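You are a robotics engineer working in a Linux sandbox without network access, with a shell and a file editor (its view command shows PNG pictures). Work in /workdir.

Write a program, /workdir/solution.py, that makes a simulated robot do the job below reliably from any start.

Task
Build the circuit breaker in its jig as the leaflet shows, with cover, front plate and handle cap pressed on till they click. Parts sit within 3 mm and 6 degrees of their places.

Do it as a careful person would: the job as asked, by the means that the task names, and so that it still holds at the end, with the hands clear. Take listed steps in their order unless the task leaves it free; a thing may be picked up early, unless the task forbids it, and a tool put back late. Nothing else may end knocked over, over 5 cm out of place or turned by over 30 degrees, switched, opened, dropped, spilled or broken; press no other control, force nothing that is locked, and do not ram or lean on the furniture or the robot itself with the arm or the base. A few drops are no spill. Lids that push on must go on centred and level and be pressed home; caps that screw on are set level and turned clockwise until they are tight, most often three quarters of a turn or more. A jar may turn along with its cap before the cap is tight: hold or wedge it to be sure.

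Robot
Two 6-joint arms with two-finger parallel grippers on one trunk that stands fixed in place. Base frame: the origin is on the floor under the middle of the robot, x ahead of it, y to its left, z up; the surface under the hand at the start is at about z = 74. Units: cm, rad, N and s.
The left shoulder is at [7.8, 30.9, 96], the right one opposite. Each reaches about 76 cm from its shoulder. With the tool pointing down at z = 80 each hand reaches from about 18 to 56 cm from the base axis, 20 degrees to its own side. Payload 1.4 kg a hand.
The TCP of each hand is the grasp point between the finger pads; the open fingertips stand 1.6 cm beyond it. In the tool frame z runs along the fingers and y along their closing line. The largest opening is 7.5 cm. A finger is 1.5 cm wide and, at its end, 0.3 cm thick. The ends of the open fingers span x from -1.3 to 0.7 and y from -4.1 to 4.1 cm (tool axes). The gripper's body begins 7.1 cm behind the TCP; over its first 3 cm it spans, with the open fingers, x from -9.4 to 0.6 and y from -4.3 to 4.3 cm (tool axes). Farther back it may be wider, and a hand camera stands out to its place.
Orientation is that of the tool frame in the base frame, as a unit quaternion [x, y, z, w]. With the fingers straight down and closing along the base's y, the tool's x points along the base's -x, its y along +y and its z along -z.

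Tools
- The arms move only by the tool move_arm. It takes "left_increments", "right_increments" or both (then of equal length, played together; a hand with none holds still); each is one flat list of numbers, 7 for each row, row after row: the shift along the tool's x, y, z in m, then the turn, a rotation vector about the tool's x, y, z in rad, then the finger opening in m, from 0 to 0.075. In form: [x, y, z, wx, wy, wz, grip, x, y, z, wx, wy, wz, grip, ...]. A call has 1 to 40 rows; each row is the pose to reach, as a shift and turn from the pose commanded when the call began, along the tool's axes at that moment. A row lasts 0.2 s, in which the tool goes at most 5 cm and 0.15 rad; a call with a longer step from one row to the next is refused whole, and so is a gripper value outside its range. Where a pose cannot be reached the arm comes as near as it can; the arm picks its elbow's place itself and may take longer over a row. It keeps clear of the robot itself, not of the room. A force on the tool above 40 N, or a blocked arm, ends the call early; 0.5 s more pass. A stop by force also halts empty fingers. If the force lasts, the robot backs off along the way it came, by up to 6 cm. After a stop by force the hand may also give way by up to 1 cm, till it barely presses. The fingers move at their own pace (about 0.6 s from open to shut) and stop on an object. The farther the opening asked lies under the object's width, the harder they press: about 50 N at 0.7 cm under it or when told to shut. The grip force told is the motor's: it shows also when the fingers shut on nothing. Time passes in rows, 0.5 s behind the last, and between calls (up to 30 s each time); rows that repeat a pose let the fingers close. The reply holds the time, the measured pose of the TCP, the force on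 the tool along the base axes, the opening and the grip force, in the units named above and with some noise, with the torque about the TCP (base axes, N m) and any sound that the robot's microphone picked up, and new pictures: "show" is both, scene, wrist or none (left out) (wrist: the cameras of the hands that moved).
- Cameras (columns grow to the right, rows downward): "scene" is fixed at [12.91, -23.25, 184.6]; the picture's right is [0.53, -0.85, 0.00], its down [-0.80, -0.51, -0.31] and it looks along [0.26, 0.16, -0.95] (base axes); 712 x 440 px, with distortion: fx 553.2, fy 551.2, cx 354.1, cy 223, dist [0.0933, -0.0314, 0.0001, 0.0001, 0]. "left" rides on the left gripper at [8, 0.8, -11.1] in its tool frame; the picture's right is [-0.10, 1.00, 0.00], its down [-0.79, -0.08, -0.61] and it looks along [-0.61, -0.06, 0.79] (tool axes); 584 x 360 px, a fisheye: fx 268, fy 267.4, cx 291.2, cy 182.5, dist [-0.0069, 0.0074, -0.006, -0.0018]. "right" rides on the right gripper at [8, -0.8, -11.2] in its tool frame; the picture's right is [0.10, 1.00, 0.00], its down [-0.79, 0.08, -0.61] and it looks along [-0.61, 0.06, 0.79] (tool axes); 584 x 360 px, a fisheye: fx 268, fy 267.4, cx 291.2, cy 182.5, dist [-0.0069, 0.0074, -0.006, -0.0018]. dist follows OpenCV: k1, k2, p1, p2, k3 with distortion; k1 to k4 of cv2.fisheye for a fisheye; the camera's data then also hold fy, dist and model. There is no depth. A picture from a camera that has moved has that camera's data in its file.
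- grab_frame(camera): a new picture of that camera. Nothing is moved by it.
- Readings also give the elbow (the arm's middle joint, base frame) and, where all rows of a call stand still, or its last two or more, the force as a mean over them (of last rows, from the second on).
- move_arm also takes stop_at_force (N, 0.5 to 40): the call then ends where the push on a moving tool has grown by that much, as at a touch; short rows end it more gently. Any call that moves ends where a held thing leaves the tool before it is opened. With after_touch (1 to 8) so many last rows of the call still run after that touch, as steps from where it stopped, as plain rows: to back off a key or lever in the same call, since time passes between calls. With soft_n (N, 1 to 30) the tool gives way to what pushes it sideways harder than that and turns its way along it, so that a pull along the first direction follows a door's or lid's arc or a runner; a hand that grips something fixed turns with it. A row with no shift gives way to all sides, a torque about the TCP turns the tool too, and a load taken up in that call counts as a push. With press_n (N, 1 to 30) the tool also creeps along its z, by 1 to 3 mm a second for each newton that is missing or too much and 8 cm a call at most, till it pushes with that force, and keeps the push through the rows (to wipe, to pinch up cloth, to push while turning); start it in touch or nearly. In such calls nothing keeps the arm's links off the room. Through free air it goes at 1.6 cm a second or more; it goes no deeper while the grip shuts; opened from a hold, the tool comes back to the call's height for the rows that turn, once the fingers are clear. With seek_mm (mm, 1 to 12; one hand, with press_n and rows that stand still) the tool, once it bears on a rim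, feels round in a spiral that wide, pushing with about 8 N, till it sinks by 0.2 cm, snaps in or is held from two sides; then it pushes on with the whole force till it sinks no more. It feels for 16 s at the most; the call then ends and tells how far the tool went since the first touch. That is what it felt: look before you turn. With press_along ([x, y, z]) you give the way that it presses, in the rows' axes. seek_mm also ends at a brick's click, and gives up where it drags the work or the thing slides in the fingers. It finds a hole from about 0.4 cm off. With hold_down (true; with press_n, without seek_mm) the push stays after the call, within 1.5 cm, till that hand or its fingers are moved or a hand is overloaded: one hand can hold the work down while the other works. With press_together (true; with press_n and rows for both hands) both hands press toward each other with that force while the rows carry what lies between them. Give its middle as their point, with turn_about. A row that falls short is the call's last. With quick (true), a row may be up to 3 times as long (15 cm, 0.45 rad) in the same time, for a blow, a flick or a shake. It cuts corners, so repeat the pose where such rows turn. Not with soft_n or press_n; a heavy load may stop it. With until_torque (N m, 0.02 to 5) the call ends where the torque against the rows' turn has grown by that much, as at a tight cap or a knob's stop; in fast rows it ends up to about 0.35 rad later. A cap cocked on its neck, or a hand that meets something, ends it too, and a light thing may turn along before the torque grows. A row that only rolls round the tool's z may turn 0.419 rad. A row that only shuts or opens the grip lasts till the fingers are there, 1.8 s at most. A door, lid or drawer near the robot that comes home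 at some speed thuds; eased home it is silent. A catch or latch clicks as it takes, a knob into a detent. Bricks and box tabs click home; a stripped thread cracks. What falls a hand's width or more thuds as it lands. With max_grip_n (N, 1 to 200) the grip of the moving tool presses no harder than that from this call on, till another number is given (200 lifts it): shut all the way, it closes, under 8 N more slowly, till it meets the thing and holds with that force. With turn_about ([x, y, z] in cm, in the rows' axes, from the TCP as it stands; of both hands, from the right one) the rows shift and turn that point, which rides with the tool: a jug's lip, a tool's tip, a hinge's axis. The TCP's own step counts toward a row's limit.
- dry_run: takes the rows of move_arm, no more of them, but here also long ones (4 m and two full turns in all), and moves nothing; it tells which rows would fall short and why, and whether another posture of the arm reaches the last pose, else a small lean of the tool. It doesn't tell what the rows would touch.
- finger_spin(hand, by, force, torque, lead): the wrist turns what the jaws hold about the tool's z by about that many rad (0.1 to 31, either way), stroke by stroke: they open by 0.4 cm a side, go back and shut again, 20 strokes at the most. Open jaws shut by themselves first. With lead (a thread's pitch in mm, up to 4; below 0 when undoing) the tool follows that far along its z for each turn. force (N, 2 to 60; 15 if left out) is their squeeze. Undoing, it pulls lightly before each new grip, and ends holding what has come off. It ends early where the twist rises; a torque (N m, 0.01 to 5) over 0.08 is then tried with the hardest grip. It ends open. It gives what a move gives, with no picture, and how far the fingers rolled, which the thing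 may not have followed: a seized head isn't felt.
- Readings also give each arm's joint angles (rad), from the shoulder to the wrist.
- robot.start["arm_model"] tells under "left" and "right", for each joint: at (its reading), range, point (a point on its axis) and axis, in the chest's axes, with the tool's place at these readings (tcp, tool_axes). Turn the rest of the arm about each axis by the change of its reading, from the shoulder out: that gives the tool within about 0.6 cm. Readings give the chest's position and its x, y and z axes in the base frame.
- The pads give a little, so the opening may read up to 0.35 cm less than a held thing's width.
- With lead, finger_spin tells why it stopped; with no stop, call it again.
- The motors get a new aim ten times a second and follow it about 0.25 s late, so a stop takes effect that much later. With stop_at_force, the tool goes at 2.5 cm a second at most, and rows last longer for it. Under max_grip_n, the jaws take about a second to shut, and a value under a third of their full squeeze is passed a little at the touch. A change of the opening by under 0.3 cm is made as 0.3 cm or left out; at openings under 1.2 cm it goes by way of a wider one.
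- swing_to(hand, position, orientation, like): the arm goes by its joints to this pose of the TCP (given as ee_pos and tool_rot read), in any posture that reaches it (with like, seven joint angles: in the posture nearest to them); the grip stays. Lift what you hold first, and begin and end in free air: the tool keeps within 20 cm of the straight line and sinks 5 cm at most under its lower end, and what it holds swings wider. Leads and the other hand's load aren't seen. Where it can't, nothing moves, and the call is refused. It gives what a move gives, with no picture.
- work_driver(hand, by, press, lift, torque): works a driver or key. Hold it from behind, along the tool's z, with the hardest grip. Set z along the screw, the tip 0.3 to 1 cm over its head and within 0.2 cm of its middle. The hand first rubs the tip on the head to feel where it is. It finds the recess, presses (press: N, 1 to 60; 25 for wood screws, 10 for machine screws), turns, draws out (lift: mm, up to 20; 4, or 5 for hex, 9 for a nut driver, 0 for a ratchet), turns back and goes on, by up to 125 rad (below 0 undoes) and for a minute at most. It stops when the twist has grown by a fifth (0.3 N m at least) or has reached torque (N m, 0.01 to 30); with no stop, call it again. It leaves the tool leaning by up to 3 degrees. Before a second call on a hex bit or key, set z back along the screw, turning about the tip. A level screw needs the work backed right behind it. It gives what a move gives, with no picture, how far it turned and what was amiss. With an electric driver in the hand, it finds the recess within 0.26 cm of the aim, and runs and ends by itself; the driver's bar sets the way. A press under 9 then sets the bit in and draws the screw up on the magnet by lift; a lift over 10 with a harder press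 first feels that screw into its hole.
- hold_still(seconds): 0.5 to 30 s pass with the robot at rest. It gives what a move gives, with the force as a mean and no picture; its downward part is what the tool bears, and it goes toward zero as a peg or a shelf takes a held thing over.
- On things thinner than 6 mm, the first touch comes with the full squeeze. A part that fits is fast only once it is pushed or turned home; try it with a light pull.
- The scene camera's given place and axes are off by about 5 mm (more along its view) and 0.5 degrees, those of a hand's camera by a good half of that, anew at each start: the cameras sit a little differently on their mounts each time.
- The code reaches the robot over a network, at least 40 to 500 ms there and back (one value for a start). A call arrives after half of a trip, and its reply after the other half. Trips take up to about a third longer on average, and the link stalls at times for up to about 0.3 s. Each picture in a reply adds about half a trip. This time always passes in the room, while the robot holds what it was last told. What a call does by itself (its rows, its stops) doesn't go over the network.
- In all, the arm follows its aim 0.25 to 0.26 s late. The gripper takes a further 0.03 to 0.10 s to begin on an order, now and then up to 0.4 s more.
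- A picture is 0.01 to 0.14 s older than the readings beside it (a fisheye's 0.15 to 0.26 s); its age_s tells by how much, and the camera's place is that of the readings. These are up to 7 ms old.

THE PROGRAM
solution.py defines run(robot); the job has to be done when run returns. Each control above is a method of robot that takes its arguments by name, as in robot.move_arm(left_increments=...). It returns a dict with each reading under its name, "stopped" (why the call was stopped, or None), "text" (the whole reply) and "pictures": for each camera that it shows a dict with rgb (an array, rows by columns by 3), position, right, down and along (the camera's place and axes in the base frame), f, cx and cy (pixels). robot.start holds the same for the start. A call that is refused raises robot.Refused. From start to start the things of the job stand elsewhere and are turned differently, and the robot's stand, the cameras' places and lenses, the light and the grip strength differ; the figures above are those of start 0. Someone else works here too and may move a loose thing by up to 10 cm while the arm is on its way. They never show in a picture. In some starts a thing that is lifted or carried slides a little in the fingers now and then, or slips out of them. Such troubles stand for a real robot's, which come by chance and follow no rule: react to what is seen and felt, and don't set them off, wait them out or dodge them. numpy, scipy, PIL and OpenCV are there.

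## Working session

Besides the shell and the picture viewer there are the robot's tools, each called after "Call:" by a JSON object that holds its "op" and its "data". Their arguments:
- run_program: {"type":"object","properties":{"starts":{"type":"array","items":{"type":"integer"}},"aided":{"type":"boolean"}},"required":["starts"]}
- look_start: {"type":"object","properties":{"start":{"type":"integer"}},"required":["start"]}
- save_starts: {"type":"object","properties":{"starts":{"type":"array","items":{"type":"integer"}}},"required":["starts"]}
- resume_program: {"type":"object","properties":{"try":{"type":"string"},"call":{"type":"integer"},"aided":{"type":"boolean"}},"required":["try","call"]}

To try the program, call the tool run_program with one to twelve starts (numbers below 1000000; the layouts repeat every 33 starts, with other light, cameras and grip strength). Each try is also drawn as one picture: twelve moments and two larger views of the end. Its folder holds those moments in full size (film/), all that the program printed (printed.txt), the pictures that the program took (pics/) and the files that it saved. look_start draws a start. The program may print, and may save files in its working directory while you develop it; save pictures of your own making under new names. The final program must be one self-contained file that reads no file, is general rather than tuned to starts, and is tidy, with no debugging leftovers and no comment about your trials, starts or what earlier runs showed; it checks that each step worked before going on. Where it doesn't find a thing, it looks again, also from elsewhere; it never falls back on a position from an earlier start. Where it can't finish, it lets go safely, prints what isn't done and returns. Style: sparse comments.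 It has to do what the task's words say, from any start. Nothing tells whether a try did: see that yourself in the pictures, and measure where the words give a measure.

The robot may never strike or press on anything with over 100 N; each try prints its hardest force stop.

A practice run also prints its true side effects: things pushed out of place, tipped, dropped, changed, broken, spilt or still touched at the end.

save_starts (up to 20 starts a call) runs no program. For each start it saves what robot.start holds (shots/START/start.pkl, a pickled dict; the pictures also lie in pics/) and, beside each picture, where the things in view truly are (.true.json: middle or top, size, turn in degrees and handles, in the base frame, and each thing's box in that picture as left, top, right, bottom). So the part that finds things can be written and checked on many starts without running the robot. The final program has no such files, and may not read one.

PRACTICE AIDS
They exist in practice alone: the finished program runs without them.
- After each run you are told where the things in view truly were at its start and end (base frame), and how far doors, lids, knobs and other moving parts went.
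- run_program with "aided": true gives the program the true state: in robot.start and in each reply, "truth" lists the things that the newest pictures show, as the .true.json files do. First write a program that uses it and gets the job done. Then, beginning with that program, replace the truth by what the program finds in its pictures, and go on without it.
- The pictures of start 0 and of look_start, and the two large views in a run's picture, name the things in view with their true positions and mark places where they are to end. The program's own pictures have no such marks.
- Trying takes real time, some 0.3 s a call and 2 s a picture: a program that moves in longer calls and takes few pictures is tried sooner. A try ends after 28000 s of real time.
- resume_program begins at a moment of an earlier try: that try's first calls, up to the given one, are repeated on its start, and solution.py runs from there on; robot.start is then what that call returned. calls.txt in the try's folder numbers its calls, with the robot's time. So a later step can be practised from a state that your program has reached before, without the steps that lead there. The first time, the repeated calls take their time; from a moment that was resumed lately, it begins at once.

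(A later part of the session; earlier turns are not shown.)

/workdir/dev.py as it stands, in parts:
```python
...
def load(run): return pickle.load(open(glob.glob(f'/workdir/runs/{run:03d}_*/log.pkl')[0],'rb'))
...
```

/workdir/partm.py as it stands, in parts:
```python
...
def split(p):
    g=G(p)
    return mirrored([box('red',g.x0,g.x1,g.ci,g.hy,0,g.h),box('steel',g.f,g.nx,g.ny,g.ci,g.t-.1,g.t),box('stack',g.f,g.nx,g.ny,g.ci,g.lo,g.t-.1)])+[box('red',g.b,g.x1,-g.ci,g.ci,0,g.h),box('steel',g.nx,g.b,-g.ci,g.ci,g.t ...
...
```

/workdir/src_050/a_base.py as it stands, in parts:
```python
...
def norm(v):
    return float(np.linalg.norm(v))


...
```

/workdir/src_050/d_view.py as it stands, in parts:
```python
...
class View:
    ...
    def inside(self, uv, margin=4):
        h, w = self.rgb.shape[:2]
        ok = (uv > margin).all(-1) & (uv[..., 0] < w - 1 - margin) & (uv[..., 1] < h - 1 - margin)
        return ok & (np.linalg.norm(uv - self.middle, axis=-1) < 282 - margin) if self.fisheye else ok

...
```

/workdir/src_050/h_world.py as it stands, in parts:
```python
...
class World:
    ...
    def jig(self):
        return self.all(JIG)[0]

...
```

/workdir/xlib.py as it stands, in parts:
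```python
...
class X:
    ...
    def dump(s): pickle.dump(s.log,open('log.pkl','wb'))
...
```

View /workdir/runs/050_start233/film.png

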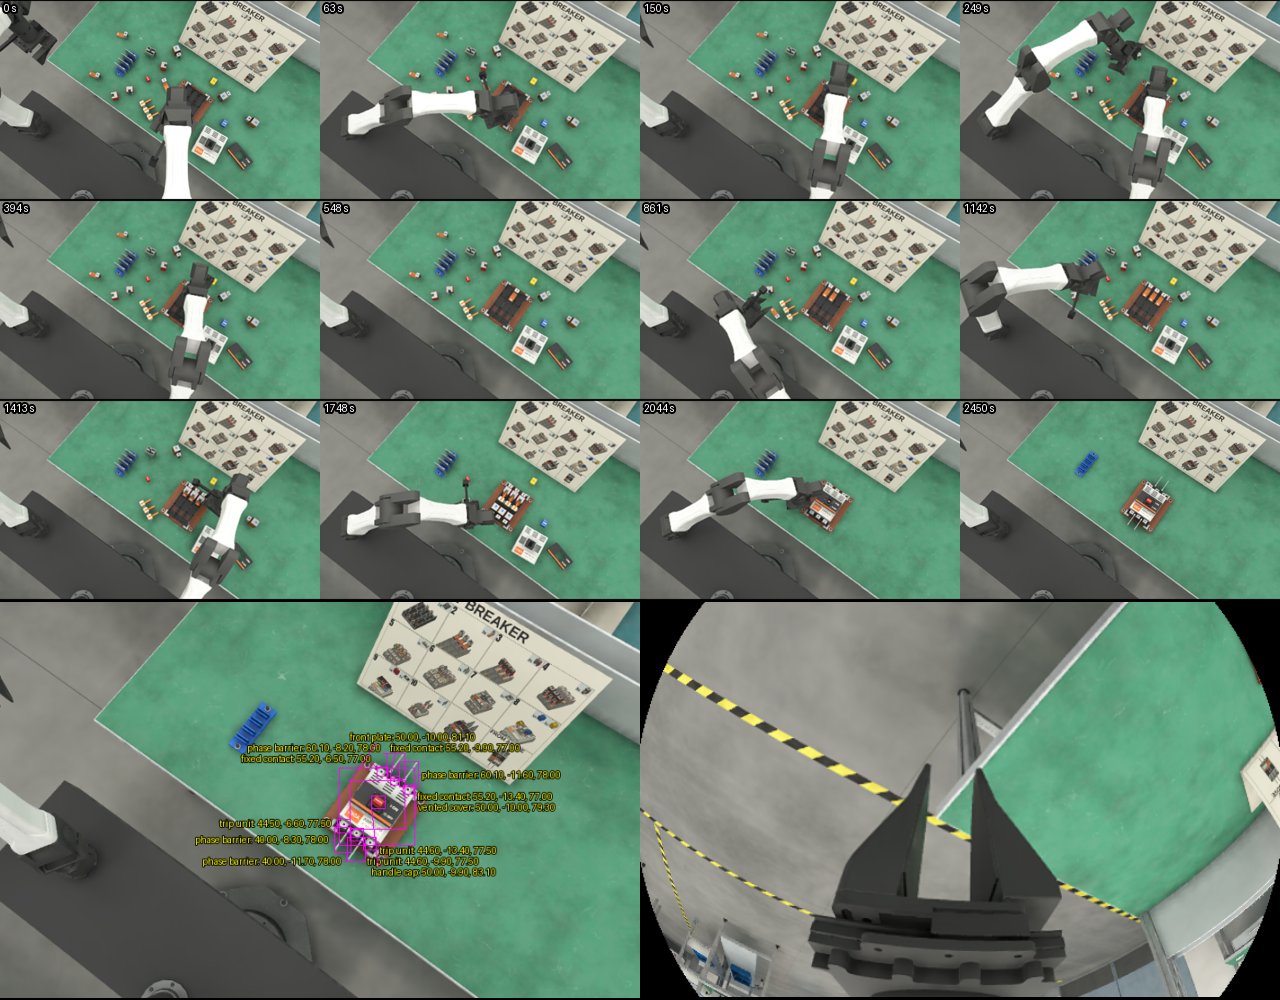

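Call:
{"op": "run_program", "data": {"starts": [234,235,236,237,238,239,240,241,242,243,244,245]}}

```text
start 234: the program ran to its end; ended at 1316 s after 500 calls; force stops 0; side effects: none; picture: runs/051_start234/film.png
truly, at the start (base frame, cm): fixed contact middle [55.4, -37.9, 75.7], turned 115.0 degrees; splitter pack middle [54.7, 0.1, 76.0], turned -80.0 degrees; trip unit middle [27.1, -23.3, 76.2], turned 0.0 degrees; fixed contact middle [24.5, 5.2, 75.7], turned 137.0 degrees; splitter pack middle [52.8, 22.2, 76.0], turned 4.0 degrees; trip unit middle [37.8, -45.9, 76.2], turned 170.0 degrees; fixed contact middle [55.1, -10.9, 75.7], turned 170.0 degrees; splitter pack middle [42.0, 21.8, 76.0], turned 34.0 degrees; trip unit middle [43.0, -58.2, 76.2], turned -7.0 degrees; contact crossbar middle [25.9, -7.7, 75.3], turned -109.0 degrees; toggle mechanism middle [28.2, 11.6, 77.8], turned 106.0 degrees; alarm switch middle [65.7, -40.6, 75.1], turned 64.0 degrees; shunt release middle [25.1, -62.4, 75.1], turned 152.0 degrees; phase barrier middle [36.1, 14.0, 77.3], turned 0.0 degrees; phase barrier middle [38.7, 14.0, 77.3], turned 0.0 degrees; phase barrier middle [41.3, 14.0, 77.3], turned 0.0 degrees
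truly, at the end (base frame, cm): fixed contact middle [45.2, -16.7, 77.0], turned -90.0 degrees; trip unit middle [34.6, -16.6, 77.5], turned -91.0 degrees; fixed contact middle [45.2, -20.0, 77.0], turned -90.0 degrees; trip unit middle [34.6, -20.1, 77.5], turned -90.0 degrees; fixed contact middle [45.2, -23.4, 77.0], turned -90.0 degrees; trip unit middle [34.6, -23.4, 77.5], turned -90.0 degrees; phase barrier middle [50.1, -21.7, 78.0], turned -90.0 degrees; phase barrier middle [50.1, -18.3, 78.0], turned -90.0 degrees; phase barrier middle [30.0, -21.7, 78.0], turned 90.0 degrees; phase barrier middle [30.0, -18.3, 78.0], turned 90.0 degrees; vented cover middle [40.0, -20.0, 79.3], turned -90.0 degrees; front plate middle [40.0, -20.0, 81.1], turned -90.0 degrees; handle cap middle [40.0, -20.0, 83.1], turned -89.0 degrees
The circuit breaker is built.

start 235: the program ran to its end; ended at 1275 s after 549 calls; force stops 0; side effects: none; picture: runs/051_start235/film.png
truly, at the start (base frame, cm): fixed contact middle [32.7, 38.0, 75.7], turned 149.0 degrees; splitter pack middle [58.4, 6.3, 76.0], turned 155.0 degrees; trip unit middle [59.2, -4.9, 76.2], turned -78.0 degrees; fixed contact middle [59.3, 14.6, 75.7], turned 8.0 degrees; splitter pack middle [45.6, 38.2, 76.0], turned 177.0 degrees; trip unit middle [49.9, -28.3, 76.2], turned 28.0 degrees; fixed contact middle [57.0, 39.4, 75.7], turned -152.0 degrees; splitter pack middle [45.9, 5.8, 76.0], turned 0.0 degrees; trip unit middle [50.1, -21.1, 76.2], turned 156.0 degrees; contact crossbar middle [33.7, 21.0, 75.3], turned -9.0 degrees; toggle mechanism middle [44.6, 13.6, 77.8], turned 72.0 degrees; alarm switch middle [53.7, -44.9, 75.1], turned 144.0 degrees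; shunt release middle [57.9, -30.4, 75.1], turned 60.0 degrees; phase barrier middle [41.1, 29.0, 77.3], turned 0.0 degrees; phase barrier middle [43.7, 29.0, 77.3], turned 0.0 degrees; phase barrier middle [46.3, 29.0, 77.3], turned 0.0 degrees
truly, at the end (base frame, cm): fixed contact middle [50.2, -5.0, 77.0], turned -90.0 degrees; trip unit middle [39.6, -8.4, 77.5], turned -90.0 degrees; fixed contact middle [50.2, -8.4, 77.0], turned -89.0 degrees; trip unit middle [39.6, -5.1, 77.5], turned -90.0 degrees; fixed contact middle [50.2, -1.7, 77.0], turned -90.0 degrees; trip unit middle [39.6, -1.7, 77.5], turned -91.0 degrees; phase barrier middle [35.0, -3.4, 78.0], turned 90.0 degrees; phase barrier middle [35.0, -6.7, 78.0], turned 90.0 degrees; phase barrier middle [55.1, -3.4, 78.0], turned -90.0 degrees; phase barrier middle [55.1, -6.8, 78.0], turned -90.0 degrees; vented cover middle [45.0, -5.0, 79.3], turned -90.0 degrees; front plate middle [45.0, -5.0, 81.1], turned -90.0 degrees; handle cap middle [45.0, -5.0, 83.1], turned -90.0 degrees
The circuit breaker is built.

start 236: the program ran to its end; ended at 1739 s after 733 calls; force stops 0; side effects: none; picture: runs/051_start236/film.png
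truly, at the start (base frame, cm): fixed contact middle [55.6, 3.2, 75.7], turned 94.0 degrees; splitter pack middle [25.0, 1.9, 76.0], turned 19.0 degrees; trip unit middle [58.6, -49.0, 76.2], turned -96.0 degrees; fixed contact middle [57.5, 13.9, 75.7], turned -93.0 degrees; splitter pack middle [46.6, 7.1, 76.0], turned -41.0 degrees; trip unit middle [26.3, -22.9, 76.2], turned -112.0 degrees; fixed contact middle [54.4, -9.2, 75.7], turned 9.0 degrees; splitter pack middle [51.6, 23.9, 76.0], turned 168.0 degrees; trip unit middle [55.2, -22.5, 76.2], turned 63.0 degrees; contact crossbar middle [32.7, -4.1, 75.3], turned 81.0 degrees; toggle mechanism middle [27.8, 20.3, 77.8], turned 0.0 degrees; alarm switch middle [52.2, -32.8, 75.1], turned 55.0 degrees; shunt release middle [51.3, -43.7, 75.1], turned 25.0 degrees; phase barrier middle [36.1, 14.0, 77.3], turned 0.0 degrees; phase barrier middle [38.7, 14.0, 77.3], turned 0.0 degrees; phase barrier middle [41.3, 14.0, 77.3], turned 0.0 degrees
truly, at the end (base frame, cm): fixed contact middle [45.2, -16.6, 77.0], turned -90.0 degrees; trip unit middle [34.5, -16.6, 77.5], turned -91.0 degrees; fixed contact middle [45.2, -23.4, 77.0], turned -90.0 degrees; trip unit middle [34.5, -20.0, 77.5], turned -88.0 degrees; fixed contact middle [45.1, -20.0, 77.0], turned -90.0 degrees; trip unit middle [34.6, -23.4, 77.5], turned -89.0 degrees; toggle mechanism middle [39.8, -20.0, 79.0], turned -90.0 degrees; phase barrier middle [50.1, -21.7, 78.0], turned -90.0 degrees; phase barrier middle [50.1, -18.3, 78.0], turned -90.0 degrees; phase barrier middle [29.9, -18.3, 78.0], turned 90.0 degrees; phase barrier middle [29.9, -21.7, 78.0], turned 90.0 degrees; vented cover middle [40.0, -20.0, 79.3], turned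 -90.0 degrees; front plate middle [40.0, -20.0, 81.1], turned -89.0 degrees; handle cap middle [40.0, -20.0, 83.1], turned -89.0 degrees
The circuit breaker is built.

start 237: the program ran to its end; ended at 1369 s after 532 calls; force stops 0; side effects: none; picture: runs/051_start237/film.png
truly, at the start (base frame, cm): fixed contact middle [50.6, 24.9, 75.7], turned 64.0 degrees; splitter pack middle [64.3, -17.5, 76.0], turned -74.0 degrees; trip unit middle [34.8, -22.6, 76.2], turned -95.0 degrees; fixed contact middle [34.5, -12.0, 75.7], turned -7.0 degrees; splitter pack middle [50.1, -5.0, 76.0], turned -87.0 degrees; trip unit middle [46.2, -51.2, 76.2], turned -82.0 degrees; fixed contact middle [64.6, -28.5, 75.7], turned -83.0 degrees; splitter pack middle [34.5, 3.1, 76.0], turned -56.0 degrees; trip unit middle [59.0, -46.6, 76.2], turned 151.0 degrees; contact crossbar middle [63.4, 15.1, 75.3], turned -36.0 degrees; toggle mechanism middle [54.7, -0.6, 77.8], turned -2.0 degrees; alarm switch middle [52.4, -51.5, 75.1], turned -60.0 degrees; shunt release middle [64.6, -35.3, 75.1], turned -31.0 degrees; phase barrier middle [46.1, 14.0, 77.3], turned 0.0 degrees; phase barrier middle [48.7, 14.0, 77.3], turned 0.0 degrees; phase barrier middle [51.3, 14.0, 77.3], turned 0.0 degrees
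truly, at the end (base frame, cm): fixed contact middle [55.2, -16.6, 77.0], turned -90.0 degrees; trip unit middle [44.5, -20.1, 77.5], turned -90.0 degrees; fixed contact middle [55.2, -20.0, 77.0], turned -90.0 degrees; trip unit middle [44.6, -16.6, 77.5], turned -90.0 degrees; fixed contact middle [55.2, -23.4, 77.0], turned -89.0 degrees; trip unit middle [44.6, -23.5, 77.5], turned -90.0 degrees; phase barrier middle [60.1, -21.7, 78.0], turned -90.0 degrees; phase barrier middle [60.1, -18.3, 78.0], turned -90.0 degrees; phase barrier middle [40.0, -21.7, 78.0], turned 90.0 degrees; phase barrier middle [40.0, -18.4, 78.0], turned 90.0 degrees; vented cover middle [50.0, -20.0, 79.3], turned -90.0 degrees; front plate middle [50.0, -20.0, 81.1], turned -90.0 degrees; handle cap middle [50.0, -20.0, 83.1], turned -90.0 degrees
The circuit breaker is built.

start 238: the program ran to its end; ended at 1347 s after 525 calls; force stops 0; side effects: none; picture: runs/051_start238/film.png
truly, at the start (base frame, cm): fixed contact middle [56.2, 13.1, 75.7], turned -123.0 degrees; splitter pack middle [65.7, 14.7, 76.0], turned -61.0 degrees; trip unit middle [58.8, -25.5, 76.2], turned 126.0 degrees; fixed contact middle [42.1, 14.3, 75.7], turned -28.0 degrees; splitter pack middle [28.2, 16.5, 76.0], turned -98.0 degrees; trip unit middle [50.8, -34.3, 76.2], turned 126.0 degrees; fixed contact middle [64.7, 29.4, 75.7], turned -180.0 degrees; splitter pack middle [46.5, 5.4, 76.0], turned -163.0 degrees; trip unit middle [49.4, -23.8, 76.2], turned -105.0 degrees; contact crossbar middle [29.9, -4.9, 75.3], turned -111.0 degrees; toggle mechanism middle [61.6, -5.3, 77.8], turned -30.0 degrees; alarm switch middle [59.7, -11.8, 75.1], turned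 -27.0 degrees; shunt release middle [52.3, -45.0, 75.1], turned -73.0 degrees; phase barrier middle [41.1, 24.0, 77.3], turned 0.0 degrees; phase barrier middle [43.7, 24.0, 77.3], turned 0.0 degrees; phase barrier middle [46.3, 24.0, 77.3], turned 0.0 degrees
truly, at the end (base frame, cm): fixed contact middle [50.2, -6.6, 77.0], turned -90.0 degrees; trip unit middle [39.5, -13.3, 77.5], turned -90.0 degrees; fixed contact middle [50.2, -10.0, 77.0], turned -90.0 degrees; trip unit middle [39.6, -6.6, 77.5], turned -90.0 degrees; fixed contact middle [50.2, -13.4, 77.0], turned -89.0 degrees; trip unit middle [39.6, -10.0, 77.5], turned -90.0 degrees; toggle mechanism middle [44.8, -10.0, 79.0], turned -90.0 degrees; phase barrier middle [55.1, -11.6, 78.0], turned -90.0 degrees; phase barrier middle [55.1, -8.2, 78.0], turned -90.0 degrees; phase barrier middle [35.0, -8.3, 78.0], turned 90.0 degrees; phase barrier middle [35.0, -11.7, 78.0], turned 90.0 degrees; vented cover middle [45.0, -10.0, 79.3], turned -90.0 degrees; front plate middle [45.0, -10.0, 81.1], turned -90.0 degrees; handle cap middle [45.0, -10.0, 83.1], turned -89.0 degrees
The circuit breaker is built.

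start 239: the program ran to its end; ended at 1318 s after 591 calls; force stops 0; side effects: none; picture: runs/051_start239/film.png
truly, at the start (base frame, cm): fixed contact middle [37.3, 21.1, 75.7], turned 95.0 degrees; splitter pack middle [29.8, -10.5, 76.0], turned -128.0 degrees; trip unit middle [57.7, -4.4, 76.2], turned -61.0 degrees; fixed contact middle [30.7, 42.2, 75.7], turned -161.0 degrees; splitter pack middle [45.2, 17.4, 76.0], turned -66.0 degrees; trip unit middle [50.3, -46.9, 76.2], turned 102.0 degrees; fixed contact middle [52.5, 17.3, 75.7], turned 102.0 degrees; splitter pack middle [55.6, 28.5, 76.0], turned 22.0 degrees; trip unit middle [62.3, -34.6, 76.2], turned -9.0 degrees; contact crossbar middle [44.0, 9.5, 75.3], turned 167.0 degrees; toggle mechanism middle [32.4, 12.9, 77.8], turned 163.0 degrees; alarm switch middle [57.9, -25.0, 75.1], turned 14.0 degrees; shunt release middle [49.5, -24.2, 75.1], turned -48.0 degrees; phase barrier middle [41.1, 29.0, 77.3], turned 0.0 degrees; phase barrier middle [43.7, 29.0, 77.3], turned 0.0 degrees; phase barrier middle [46.3, 29.0, 77.3], turned 0.0 degrees
truly, at the end (base frame, cm): fixed contact middle [50.1, -5.0, 77.0], turned -90.0 degrees; trip unit middle [39.5, -4.9, 77.5], turned -90.0 degrees; fixed contact middle [50.2, -1.6, 77.0], turned -91.0 degrees; trip unit middle [39.6, -1.6, 77.5], turned -90.0 degrees; fixed contact middle [50.2, -8.4, 77.0], turned -89.0 degrees; trip unit middle [39.6, -8.4, 77.5], turned -90.0 degrees; toggle mechanism middle [44.7, -4.9, 79.0], turned -90.0 degrees; phase barrier middle [55.1, -3.3, 78.0], turned -90.0 degrees; phase barrier middle [35.0, -3.3, 78.0], turned 90.0 degrees; phase barrier middle [35.0, -6.7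, 78.0], turned 90.0 degrees; phase barrier middle [55.1, -6.7, 78.0], turned -90.0 degrees; vented cover middle [45.0, -5.0, 79.3], turned -90.0 degrees; front plate middle [45.0, -5.0, 81.1], turned -90.0 degrees; handle cap middle [44.9, -4.9, 83.1], turned -90.0 degrees
The circuit breaker is built.

start 240: the program ran to its end; ended at 1358 s after 602 calls; force stops 0; side effects: none; picture: runs/051_start240/film.png
truly, at the start (base frame, cm): fixed contact middle [60.0, 4.3, 75.7], turned -130.0 degrees; splitter pack middle [43.2, 19.6, 76.0], turned -28.0 degrees; trip unit middle [44.6, -36.3, 76.2], turned -19.0 degrees; fixed contact middle [38.5, 12.0, 75.7], turned 17.0 degrees; splitter pack middle [31.1, -7.5, 76.0], turned -151.0 degrees; trip unit middle [53.4, -33.5, 76.2], turned -119.0 degrees; fixed contact middle [59.4, 34.5, 75.7], turned 61.0 degrees; splitter pack middle [37.0, 38.2, 76.0], turned -136.0 degrees; trip unit middle [53.7, -19.3, 76.2], turned 87.0 degrees; contact crossbar middle [28.9, 7.5, 75.3], turned 92.0 degrees; toggle mechanism middle [51.4, 9.2, 77.8], turned -13.0 degrees; alarm switch middle [52.8, -27.0, 75.1], turned 35.0 degrees; shunt release middle [64.7, -35.2, 75.1], turned 145.0 degrees; phase barrier middle [41.1, 29.0, 77.3], turned 0.0 degrees; phase barrier middle [43.7, 29.0, 77.3], turned 0.0 degrees; phase barrier middle [46.3, 29.0, 77.3], turned 0.0 degrees
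truly, at the end (base frame, cm): fixed contact middle [50.2, -8.4, 77.0], turned -90.0 degrees; trip unit middle [39.6, -5.1, 77.5], turned -90.0 degrees; fixed contact middle [50.2, -5.0, 77.0], turned -90.0 degrees; trip unit middle [39.5, -1.6, 77.5], turned -90.0 degrees; fixed contact middle [50.2, -1.6, 77.0], turned -90.0 degrees; trip unit middle [39.6, -8.5, 77.5], turned -90.0 degrees; phase barrier middle [35.0, -3.4, 78.0], turned 90.0 degrees; phase barrier middle [35.0, -6.7, 78.0], turned 90.0 degrees; phase barrier middle [55.1, -3.3, 78.0], turned -90.0 degrees; phase barrier middle [55.1, -6.7, 78.0], turned -90.0 degrees; vented cover middle [45.0, -5.0, 79.3], turned -90.0 degrees; front plate middle [45.0, -5.0, 81.1], turned -90.0 degrees; handle cap middle [45.0, -5.1, 83.1], turned 90.0 degrees
The circuit breaker is built.

start 241: the program ran to its end; ended at 1533 s after 649 calls; force stops 0; side effects: none; picture: runs/051_start241/film.png
truly, at the start (base frame, cm): fixed contact middle [58.7, -35.4, 75.7], turned -75.0 degrees; splitter pack middle [60.1, 8.0, 76.0], turned 66.0 degrees; trip unit middle [61.2, -9.9, 76.2], turned -37.0 degrees; fixed contact middle [55.1, -1.7, 75.7], turned -15.0 degrees; splitter pack middle [32.7, 31.2, 76.0], turned 18.0 degrees; trip unit middle [52.6, -51.0, 76.2], turned -7.0 degrees; fixed contact middle [41.8, 6.4, 75.7], turned 19.0 degrees; splitter pack middle [30.9, -17.2, 76.0], turned 161.0 degrees; trip unit middle [31.8, -53.6, 76.2], turned 149.0 degrees; contact crossbar middle [52.0, 30.7, 75.3], turned -15.0 degrees; toggle mechanism middle [65.2, 18.5, 77.8], turned -120.0 degrees; alarm switch middle [39.8, -52.4, 75.1], turned 158.0 degrees; shunt release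 middle [48.3, -42.6, 75.1], turned 51.0 degrees; phase barrier middle [41.1, 19.0, 77.3], turned 0.0 degrees; phase barrier middle [43.7, 19.0, 77.3], turned 0.0 degrees; phase barrier middle [46.3, 19.0, 77.3], turned 0.0 degrees
truly, at the end (base frame, cm): fixed contact middle [50.2, -11.7, 77.0], turned -90.0 degrees; trip unit middle [39.6, -18.4, 77.5], turned -90.0 degrees; fixed contact middle [50.2, -18.5, 77.0], turned -90.0 degrees; trip unit middle [39.6, -11.6, 77.5], turned -90.0 degrees; fixed contact middle [50.2, -15.0, 77.0], turned -90.0 degrees; trip unit middle [39.5, -15.1, 77.5], turned -90.0 degrees; toggle mechanism middle [44.8, -15.1, 79.0], turned -90.0 degrees; phase barrier middle [55.1, -16.7, 78.0], turned -90.0 degrees; phase barrier middle [55.1, -13.3, 78.0], turned -90.0 degrees; phase barrier middle [35.0, -13.4, 78.0], turned 90.0 degrees; phase barrier middle [35.0, -16.8, 78.0], turned 90.0 degrees; vented cover middle [45.0, -15.0, 79.3], turned -90.0 degrees; front plate middle [45.0, -15.0, 81.1], turned -90.0 degrees; handle cap middle [45.1, -15.1, 83.1], turned 90.0 degrees
The circuit breaker is built.

start 242: the program ran to its end; ended at 1554 s after 582 calls; force stops 0; side effects: none; picture: runs/051_start242/film.png
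truly, at the start (base frame, cm): fixed contact middle [60.7, 0.3, 75.7], turned -38.0 degrees; splitter pack middle [68.1, 1.3, 76.0], turned 155.0 degrees; trip unit middle [33.7, -32.4, 76.2], turned -179.0 degrees; fixed contact middle [62.9, 9.3, 75.7], turned 117.0 degrees; splitter pack middle [46.4, 24.0, 76.0], turned -163.0 degrees; trip unit middle [59.3, -35.2, 76.2], turned -60.0 degrees; fixed contact middle [39.5, -2.8, 75.7], turned -79.0 degrees; splitter pack middle [61.3, -18.8, 76.0], turned -84.0 degrees; trip unit middle [47.0, -49.6, 76.2], turned -150.0 degrees; contact crossbar middle [50.7, -3.4, 75.3], turned 26.0 degrees; toggle mechanism middle [36.0, -21.1, 77.8], turned -160.0 degrees; alarm switch middle [50.4, -56.9, 75.1], turned -2.0 degrees; shunt release middle [64.4, -28.0, 75.1], turned 20.0 degrees; phase barrier middle [46.1, 14.0, 77.3], turned 0.0 degrees; phase barrier middle [48.7, 14.0, 77.3], turned 0.0 degrees; phase barrier middle [51.3, 14.0, 77.3], turned 0.0 degrees
truly, at the end (base frame, cm): fixed contact middle [55.2, -23.4, 77.0], turned -89.0 degrees; trip unit middle [44.6, -20.1, 77.5], turned -90.0 degrees; fixed contact middle [55.2, -16.6, 77.0], turned -90.0 degrees; trip unit middle [44.6, -23.5, 77.5], turned -90.0 degrees; fixed contact middle [55.2, -20.0, 77.0], turned -90.0 degrees; trip unit middle [44.6, -16.6, 77.5], turned -90.0 degrees; phase barrier middle [60.1, -21.7, 78.0], turned -90.0 degrees; phase barrier middle [60.1, -18.3, 78.0], turned -90.0 degrees; phase barrier middle [40.0, -21.8, 78.0], turned 90.0 degrees; phase barrier middle [40.0, -18.3, 78.0], turned 90.0 degrees; vented cover middle [50.0, -20.0, 79.3], turned -90.0 degrees; front plate middle [50.0, -20.0, 81.1],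 turned -90.0 degrees; handle cap middle [50.0, -20.0, 83.1], turned 90.0 degrees
The circuit breaker is built.

start 243: the program ran to its end; ended at 1612 s after 613 calls; force stops 0; side effects: none; picture: runs/051_start243/film.png
truly, at the start (base frame, cm): fixed contact middle [27.9, 12.9, 75.7], turned 95.0 degrees; splitter pack middle [37.6, 13.1, 76.0], turned -11.0 degrees; trip unit middle [50.9, -24.5, 76.2], turned -9.0 degrees; fixed contact middle [52.2, 25.7, 75.7], turned 62.0 degrees; splitter pack middle [24.8, -4.5, 76.0], turned -11.0 degrees; trip unit middle [42.6, -29.2, 76.2], turned 152.0 degrees; fixed contact middle [45.2, 8.0, 75.7], turned -120.0 degrees; splitter pack middle [53.1, 5.9, 76.0], turned 104.0 degrees; trip unit middle [38.2, -52.5, 76.2], turned 102.0 degrees; contact crossbar middle [30.9, 3.8, 75.3], turned -1.0 degrees; toggle mechanism middle [47.0, 32.8, 77.8], turned 152.0 degrees; alarm switch middle [51.7, -33.1, 75.1], turned 21.0 degrees; shunt release middle [55.3, -40.4, 75.1], turned -115.0 degrees; phase barrier middle [36.1, 24.0, 77.3], turned 0.0 degrees; phase barrier middle [38.7, 24.0, 77.3], turned 0.0 degrees; phase barrier middle [41.3, 24.0, 77.3], turned 0.0 degrees
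truly, at the end (base frame, cm): fixed contact middle [45.2, -6.6, 77.0], turned -90.0 degrees; trip unit middle [34.6, -10.0, 77.5], turned -90.0 degrees; fixed contact middle [45.2, -13.4, 77.0], turned -90.0 degrees; trip unit middle [34.6, -6.6, 77.5], turned -90.0 degrees; fixed contact middle [45.2, -10.0, 77.0], turned -90.0 degrees; trip unit middle [34.6, -13.4, 77.5], turned -90.0 degrees; phase barrier middle [50.1, -11.6, 78.0], turned -90.0 degrees; phase barrier middle [50.1, -8.2, 78.0], turned -90.0 degrees; phase barrier middle [30.0, -8.3, 78.0], turned 90.0 degrees; phase barrier middle [30.0, -11.7, 78.0], turned 90.0 degrees; vented cover middle [40.0, -10.0, 79.3], turned -90.0 degrees; front plate middle [40.0, -10.0, 81.1], turned -90.0 degrees; handle cap middle [40.0, -10.0, 83.1], turned 90.0 degrees
The circuit breaker is built.

start 244: the program ran to its end; ended at 2279 s after 781 calls; force stops 0; side effects: none; picture: runs/051_start244/film.png
truly, at the start (base frame, cm): fixed contact middle [41.9, 28.5, 75.7], turned -78.0 degrees; splitter pack middle [56.9, 18.8, 76.0], turned -30.0 degrees; trip unit middle [68.2, 7.6, 76.2], turned -166.0 degrees; fixed contact middle [38.4, 5.6, 75.7], turned -25.0 degrees; splitter pack middle [42.1, -2.8, 76.0], turned -107.0 degrees; trip unit middle [68.4, -18.9, 76.2], turned 102.0 degrees; fixed contact middle [60.4, 10.0, 75.7], turned -131.0 degrees; splitter pack middle [78.7, 18.1, 76.0], turned -42.0 degrees; trip unit middle [38.5, -22.4, 76.2], turned 4.0 degrees; contact crossbar middle [44.0, 19.4, 75.3], turned 5.0 degrees; toggle mechanism middle [42.0, 37.2, 77.8], turned 28.0 degrees; alarm switch middle [40.0, -11.1, 75.1], turned 126.0 degrees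; shunt release middle [47.1, -48.0, 75.1], turned 76.0 degrees; phase barrier middle [51.1, 29.0, 77.3], turned 0.0 degrees; phase barrier middle [53.7, 29.0, 77.3], turned 0.0 degrees; phase barrier middle [56.3, 29.0, 77.3], turned 0.0 degrees
truly, at the end (base frame, cm): fixed contact middle [60.2, -1.6, 77.0], turned -90.0 degrees; trip unit middle [49.6, -8.3, 77.5], turned -90.0 degrees; fixed contact middle [60.2, -4.9, 77.0], turned -90.0 degrees; trip unit middle [49.5, -1.6, 77.5], turned -90.0 degrees; fixed contact middle [60.2, -8.3, 77.0], turned -89.0 degrees; trip unit middle [49.6, -4.9, 77.5], turned -90.0 degrees; toggle mechanism middle [54.7, -4.9, 79.0], turned -90.0 degrees; phase barrier middle [65.1, -6.6, 78.0], turned -90.0 degrees; phase barrier middle [65.1, -3.2, 78.0], turned -90.0 degrees; phase barrier middle [45.0, -3.3, 78.0], turned 90.0 degrees; phase barrier middle [45.0, -6.7, 78.0], turned 90.0 degrees; vented cover middle [55.0, -4.9, 79.3], turned -90.0 degrees; front plate middle [55.0, -4.9, 81.1], turned -90.0 degrees; handle cap middle [55.0, -4.9, 83.1], turned 90.0 degrees
The circuit breaker is built.

start 245: the program ran to its end; ended at 1191 s after 471 calls; force stops 0; side effects: none; picture: runs/051_start245/film.png
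truly, at the start (base frame, cm): fixed contact middle [51.1, -0.2, 75.7], turned -28.0 degrees; splitter pack middle [55.7, -12.1, 76.0], turned 72.0 degrees; trip unit middle [55.9, -40.4, 76.2], turned 79.0 degrees; fixed contact middle [26.2, -9.2, 75.7], turned 24.0 degrees; splitter pack middle [55.0, 20.3, 76.0], turned -40.0 degrees; trip unit middle [46.8, -38.1, 76.2], turned -104.0 degrees; fixed contact middle [39.1, -1.6, 75.7], turned -44.0 degrees; splitter pack middle [40.2, 5.9, 76.0], turned 43.0 degrees; trip unit middle [50.2, -28.2, 76.2], turned 149.0 degrees; contact crossbar middle [28.4, 1.2, 75.3], turned 46.0 degrees; toggle mechanism middle [27.0, 11.9, 77.8], turned 143.0 degrees; alarm switch middle [25.8, -15.7, 75.1], turned -146.0 degrees; shunt release middle [50.5, -52.7, 75.1], turned -12.0 degrees; phase barrier middle [36.1, 19.0, 77.3], turned 0.0 degrees; phase barrier middle [38.7, 19.0, 77.3], turned 0.0 degrees; phase barrier middle [41.3, 19.0, 77.3], turned 0.0 degrees
truly, at the end (base frame, cm): fixed contact middle [45.2, -18.4, 77.0], turned -90.0 degrees; trip unit middle [34.6, -18.4, 77.5], turned -90.0 degrees; fixed contact middle [45.2, -11.6, 77.0], turned -90.0 degrees; trip unit middle [34.6, -15.1, 77.5], turned -90.0 degrees; fixed contact middle [45.2, -15.0, 77.0], turned -90.0 degrees; trip unit middle [34.6, -11.7, 77.5], turned -90.0 degrees; toggle mechanism middle [39.8, -15.1, 79.0], turned -90.0 degrees; phase barrier middle [50.1, -16.7, 78.0], turned -90.0 degrees; phase barrier middle [50.1, -13.3, 78.0], turned -90.0 degrees; phase barrier middle [30.0, -16.7, 78.0], turned 90.0 degrees; phase barrier middle [30.0, -13.3, 78.0], turned 90.0 degrees; vented cover middle [40.0, -15.0, 79.3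], turned -90.0 degrees; front plate middle [40.0, -15.0, 81.1], turned -90.0 degrees; handle cap middle [40.1, -15.1, 83.1], turned -90.0 degrees
The circuit breaker is built.
```

```bash
cd /workdir && cmp solution.py tidy_050.py && cmp solution.py runs/051_start245/solution.py && echo same; head -c 900 runs/051_start245/calls.txt; echo; ls runs/051_start245/pics | head -8; ls runs/051_start245/pics | grep -c scene; cat crops.py | head -50; f=$(ls runs/051_start245/pics/*scene*.json | head -1); cat $f | head -c 600
```

```text
same
1 4.3 s move_arm
2 7.5 s move_arm
3 7.8 s grab_frame
4 10.8 s move_arm
5 11.2 s grab_frame
6 14.3 s move_arm
7 14.7 s grab_frame
8 17.9 s move_arm
9 18.2 s grab_frame
10 21.0 s move_arm
11 21.3 s grab_frame
12 25.4 s move_arm
13 25.7 s grab_frame
14 29.8 s move_arm
15 30.0 s grab_frame
16 34.2 s move_arm
17 34.5 s grab_frame
18 40.8 s move_arm
19 45.2 s move_arm
20 45.5 s grab_frame
21 48.5 s move_arm
22 48.9 s grab_frame
23 51.8 s move_arm
24 52.2 s grab_frame
25 55.2 s move_arm
26 55.6 s grab_frame
27 60.0 s move_arm
28 60.3 s grab_frame
29 64.5 s move_arm
30 64.8 s grab_frame
31 69.0 s move_arm
32 69.3 s grab_frame
33 73.5 s move_arm
34 73.8 s grab_frame
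35 109.9 s move_arm
36 114.0 s move_arm
37 114.3 s grab_frame
38 118.8 s move_arm
39 124.2 s move_arm
40 124.5 s grab_frame
41 133.8 s move_arm
42 139.2 s move_arm
43 141.9 s move_arm
44 142.2 s grab_frame
45 145.6 s move_arm
46 147.0
000_left.json
000_left.png
000_right.json
000_right.png
000_scene.json
000_scene.png
004_right.json
004_right.png
2
from geo import *
def crop(p,c=(292,120),w=160,s=2.3,gamma=1):
    im=p['rgb'];x0=int(np.clip(c[0]-w/2,0,584-w));y0=int(np.clip(c[1]-w/2,0,360-w))
    im=im[y0:y0+w,x0:x0+w].astype(np.float32)/255
    im=cv2.resize(im,None,fx=s,fy=s,interpolation=cv2.INTER_CUBIC)
    return (np.clip(im,0,1)**gamma*255).astype(np.uint8)
def grid(ims,n):
    ims=list(ims)
    while len(ims)%n: ims.append(np.zeros_like(ims[0]))
    return np.vstack([np.hstack(ims[k:k+n]) for k in range(0,len(ims),n)])
def pic(l): return list(l['pictures'].values())[0]
{"position": [-1.54, -81.8, 137.12], "right": [0.7875, -0.6163, 0.0], "down": [-0.3776, -0.4824, -0.7904], "along": [0.4872, 0.6224, -0.6126], "f": 494.2, "cx": 354.1, "cy": 223.0, "fy": 492.4, "dist": [0.0933, -0.0314, 0.0001, 0.0001, 0], "model": "radial", "age_s": 0.029}
```

```bash
cd /workdir && cat runs/05[01]_*/calls.txt | sed -E 's/[-0-9.]+//g' | cut -c1-90 | sort | uniq -c | sort -rn | head -12; grep -n "click" solution.py | head -20
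```

```text
   7835   s move_arm
   2645   s grab_frame
284:                 clicks=False, twins=None, label=None):
287:        self.holds, self.gates, self.drop, self.host, self.clicks, self.label = holds, np.array(gates), drop, host, clicks, label
343:             [(2.15, 0.12, 0.13), (0.97, 0.09, 0.09)], clicks=True)
355:    host=COVER, clicks=True)
357:           [('xyz', 0, -0.65, 0.65, -1.09, 1.09, 0, 2.18)], [(0.86, 0.08, 0.08)], turns=(0, 180), host=TOGGLE, clicks=True,
688:        self.held, self.latest, self.clicked, self.arrived, self.last_held = None, None, False, True, np.eye(4)
751:            self.clicked |= any(sound in str(reply.get('heard')) for sound in ('snap', 'click'))
834:        """Pushes straight down at a point, harder each time till it clicks: each joint's spring is loaded with its share."""
838:            if self.clicked:
1651:        cost[i] = grasps.cost[i] + strain(arm, tools[i], kind.gates[0, 0] + 3, 5 if kind.clicks else 2)
2293:    thing.home, thing.astray, thing.local = home and not thing.kind.clicks, not home and thing.kind is not BARRIER, place
2407:    thing.home = True if not host or held.kind.clicks and arm.clicked else None
2496:    seat, doubt, lag, blocked, arm.clicked = world.jig.place @ plan.goal, None, np.zeros(3), 0, False
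2542:        chance = doubt.through(aim + miss, gates, -9 if drop else 0, max(drop, 0.3 * kind.clicks))
2544:        if chance > max(0.9 - 0.1 * attempt, 0.5) or arm.clicked and kind.clicks:
2575:        if home and not kind.clicks:
2586:        push(world, arm, tool, plan.width, FIRM if kind.clicks else (8,))
2587:        if kind.clicks and arm.clicked:
2607:    if kind.clicks and not arm.clicked:
2609:        if not arm.clicked and norm((arm.tool @ held.place - seat)[:3, 3]) > 0.8:
```

```bash
cd /workdir && cat > inside.py <<'E'
import glob,json,sys,cv2,numpy as np,pickle
J={}
for xy,ls in {(45,-5):[0,4,8,9,17,18,20,24,29],(45,-15):[1,10,16],(50,-10):[2,28],(40,-20):[3,5],(50,-20):[6,11],(45,-10):[7,21,27],(40,-10):[12,23,26,31],(55,-5):[13,32],(40,-15):[14,15],(40,-5):[19,25],(50,-5):[22],(50,-15):[30]}.items():
    for l in ls: J[l]=xy
def rect(f,jig,z,n=300,half=8.5):
    c=json.load(open(f[:-4]+'.json'));R=np.array([c['right'],c['down'],c['along']]);p=np.array(c['position'])
    m=np.array([*jig,z]);d=R@(m-p)
    if d[2]<0 or np.linalg.norm(d)>38 or d[2]/np.linalg.norm(d)<0.85: return None
    g=np.linspace(half,-half,n);X,Y=np.meshgrid(g,g,indexing='ij')
    P=(np.stack([X+jig[0],Y+jig[1],0*X+z],-1)-p)@R.T
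    r=np.hypot(P[...,0],P[...,1]);t=np.arctan2(r,P[...,2]);k=c['dist'];td=t*(1+k[0]*t**2+k[1]*t**4+k[2]*t**6+k[3]*t**8)
    u=c['cx']+c['f']*td*P[...,0]/r;v=c['cy']+c['fy']*td*P[...,1]/r
    return cv2.remap(cv2.imread(f),u.astype('f'),v.astype('f'),cv2.INTER_LINEAR)
if __name__=='__main__':
    out={}
    for d in sorted(glob.glob('runs/05[01]_start*')):
        s=int(d.split('start')[1]);rows=[]
        for f in sorted(glob.glob(d+'/pics/*_[lr]*.png'),key=lambda f:int(f.split('/')[-1].split('_')[0])):
            im=rect(f,J[s%33],79.5,100)
            if im is not None: rows.append((f,im))
        out[s]=rows
    pickle.dump(out,open('inside.pkl','wb'));print({s:len(r) for s,r in out.items()})
E
python3 inside.py && python3 - <<'E'
import pickle,cv2,numpy as np
o=pickle.load(open('/workdir/inside.pkl','rb'))
r=o[245];ims=[]
for f,im in r[len(r)//3:]:
    im=im.copy();cv2.putText(im,f.split('/')[-1][:5],(1,10),0,0.35,(0,255,255));ims.append(im)
while len(ims)%13: ims.append(ims[0]*0)
cv2.imwrite('/workdir/v/inside245.png',np.vstack([np.hstack(ims[k:k+13]) for k in range(0,len(ims),13)]))
E
```

```text
{227: 52, 230: 87, 231: 59, 232: 67, 233: 86, 234: 56, 235: 53, 236: 75, 237: 62, 238: 57, 239: 52, 240: 64, 241: 61, 242: 56, 243: 55, 244: 87, 245: 51}
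```

View /workdir/v/inside245.png

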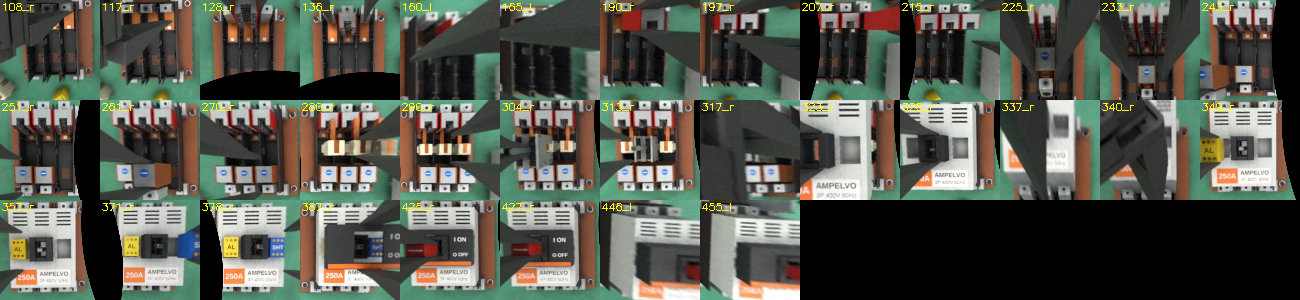

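```bash
cd /workdir && python3 - <<'E'
import pickle,cv2,numpy as np
from inside import *
o=pickle.load(open('inside.pkl','rb'))
ref={f.split('/')[-1][:3]:im for f,im in o[245]}
for name,key in(('a','313'),('b','378')):
    t=cv2.GaussianBlur(ref[key],(0,0),1)[10:90,22:80];ims=[]
    for s,rows in o.items():
        sc=[cv2.matchTemplate(cv2.GaussianBlur(im,(0,0),1),t,cv2.TM_CCOEFF_NORMED).max() for f,im in rows]
        f=rows[int(np.argmax(sc))][0]
        im=rect(f,J[s%33],79.5,260,8);im=((im/255)**0.8*255).astype('uint8')
        cv2.putText(im,'%d %s'%(s,f.split('/')[-1][:5]),(2,14),0,0.5,(0,255,255),1);ims.append(im)
    while len(ims)%6: ims.append(ims[0]*0)
    cv2.imwrite('v/inside_%s.png'%name,np.vstack([np.hstack(ims[k:k+6]) for k in range(0,len(ims),6)]))
E
```

```text
(no output)
```

View /workdir/v/inside_a.png

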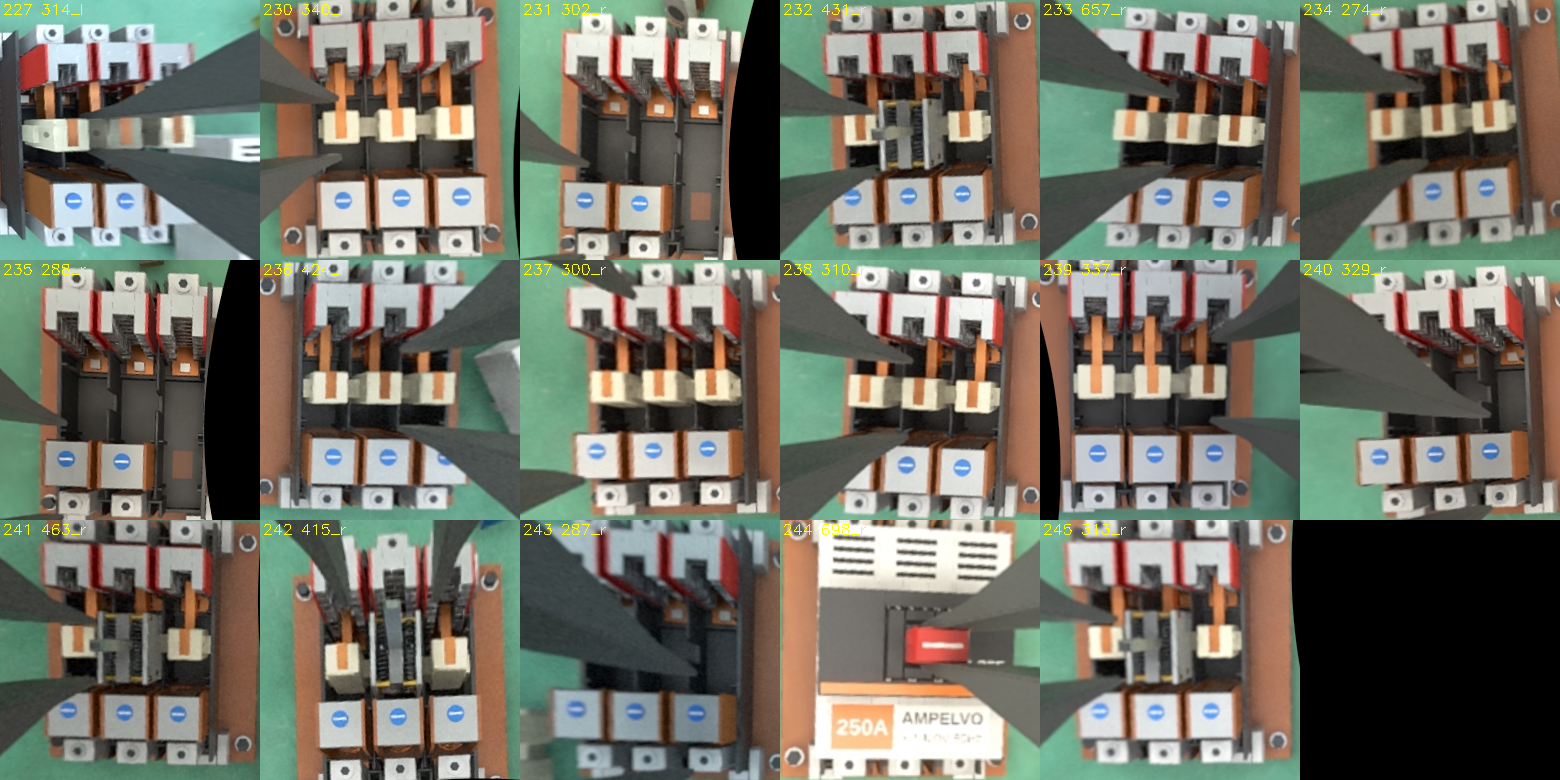

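View /workdir/v/inside_b.png

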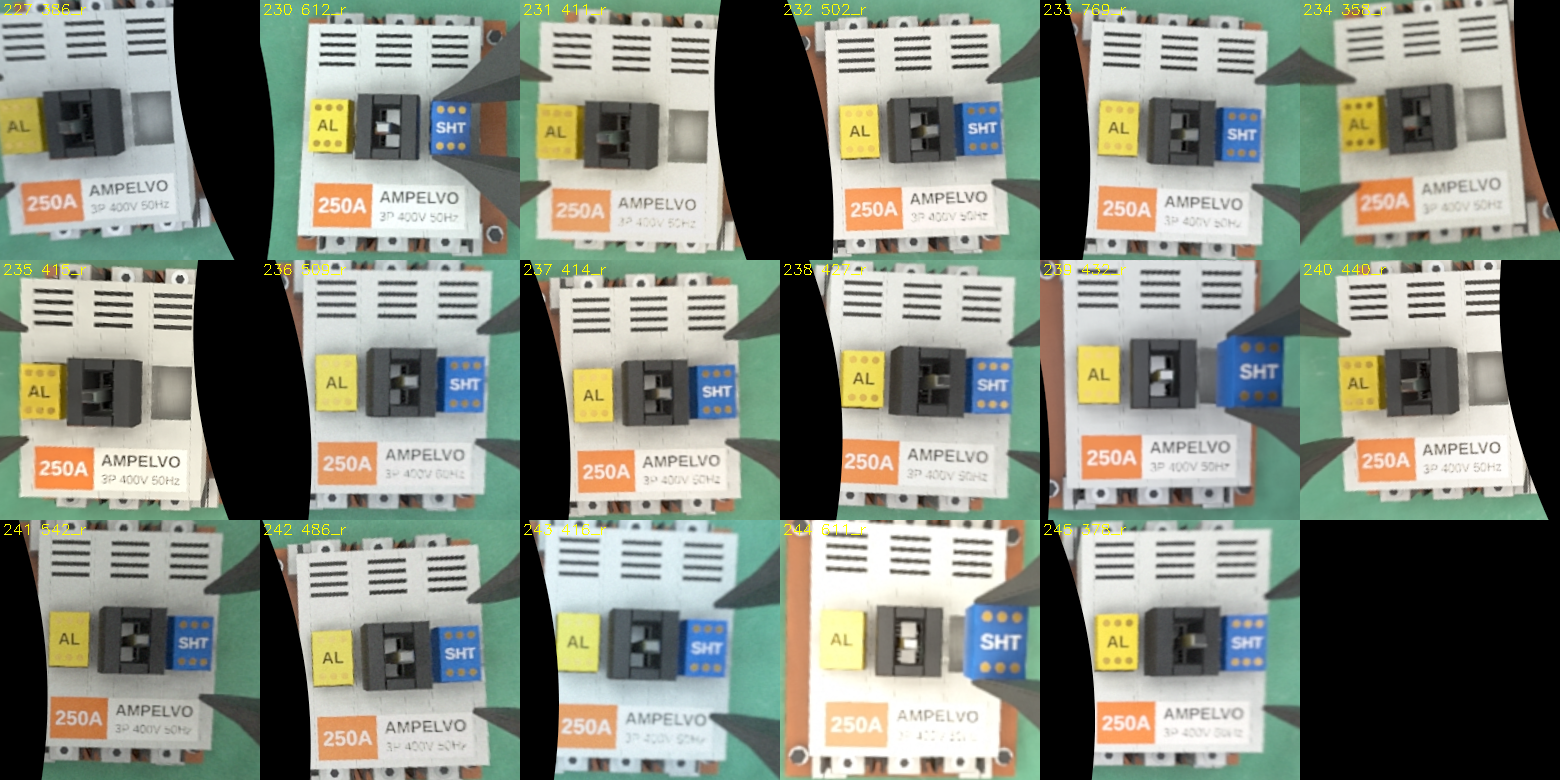

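```bash
cd /workdir && python3 - <<'E'
import pickle,cv2,numpy as np,glob
from inside import *
o=pickle.load(open('inside.pkl','rb'))
num=lambda f:int(f.split('/')[-1].split('_')[0])
def tile(f,s,n=190):
    im=rect(f,J[s%33],79.5,n,8);im=((im/255)**0.8*255).astype('uint8')
    cv2.putText(im,'%d %s'%(s,f.split('/')[-1][:5]),(2,14),0,0.5,(0,255,255),1);return im
def grid(ims,k):
    while len(ims)%k: ims.append(ims[0]*0)
    return np.vstack([np.hstack(ims[i:i+k]) for i in range(0,len(ims),k)])
ims=[]
for s,n in((227,386),(231,411),(235,415),(240,440),(243,400),(244,590)):
    fs=[f for f,im in o[s] if num(f)<=n]
    white=[(im[30:75,25:75].min(2)>150).mean() for f,im in o[s] if num(f)<=n]
    k=next(i for i in range(len(fs)//2,len(fs)) if white[i]>0.35)
    ims+=[tile(f,s) for f in fs[k-4:k]]
for s,n in((227,386),(231,411),(234,358),(235,415),(239,431),(240,440),(244,610)):
    ims+=[tile(f,s) for f in [f for f,im in o[s] if num(f)>n][:2]]
cv2.imwrite('v/inside_c.png',grid(ims,8))
ims=[]
for d in sorted(glob.glob('runs/05[01]_start*')):
    im=cv2.resize(cv2.imread(sorted(glob.glob(d+'/film/*.png'))[-1]),(384,238),interpolation=cv2.INTER_AREA)
    cv2.putText(im,d[-3:],(2,14),0,0.5,(0,255,255),1);ims.append(im)
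cv2.imwrite('v/ends.png',grid(ims,4))
E
```

```text
(no output)
```

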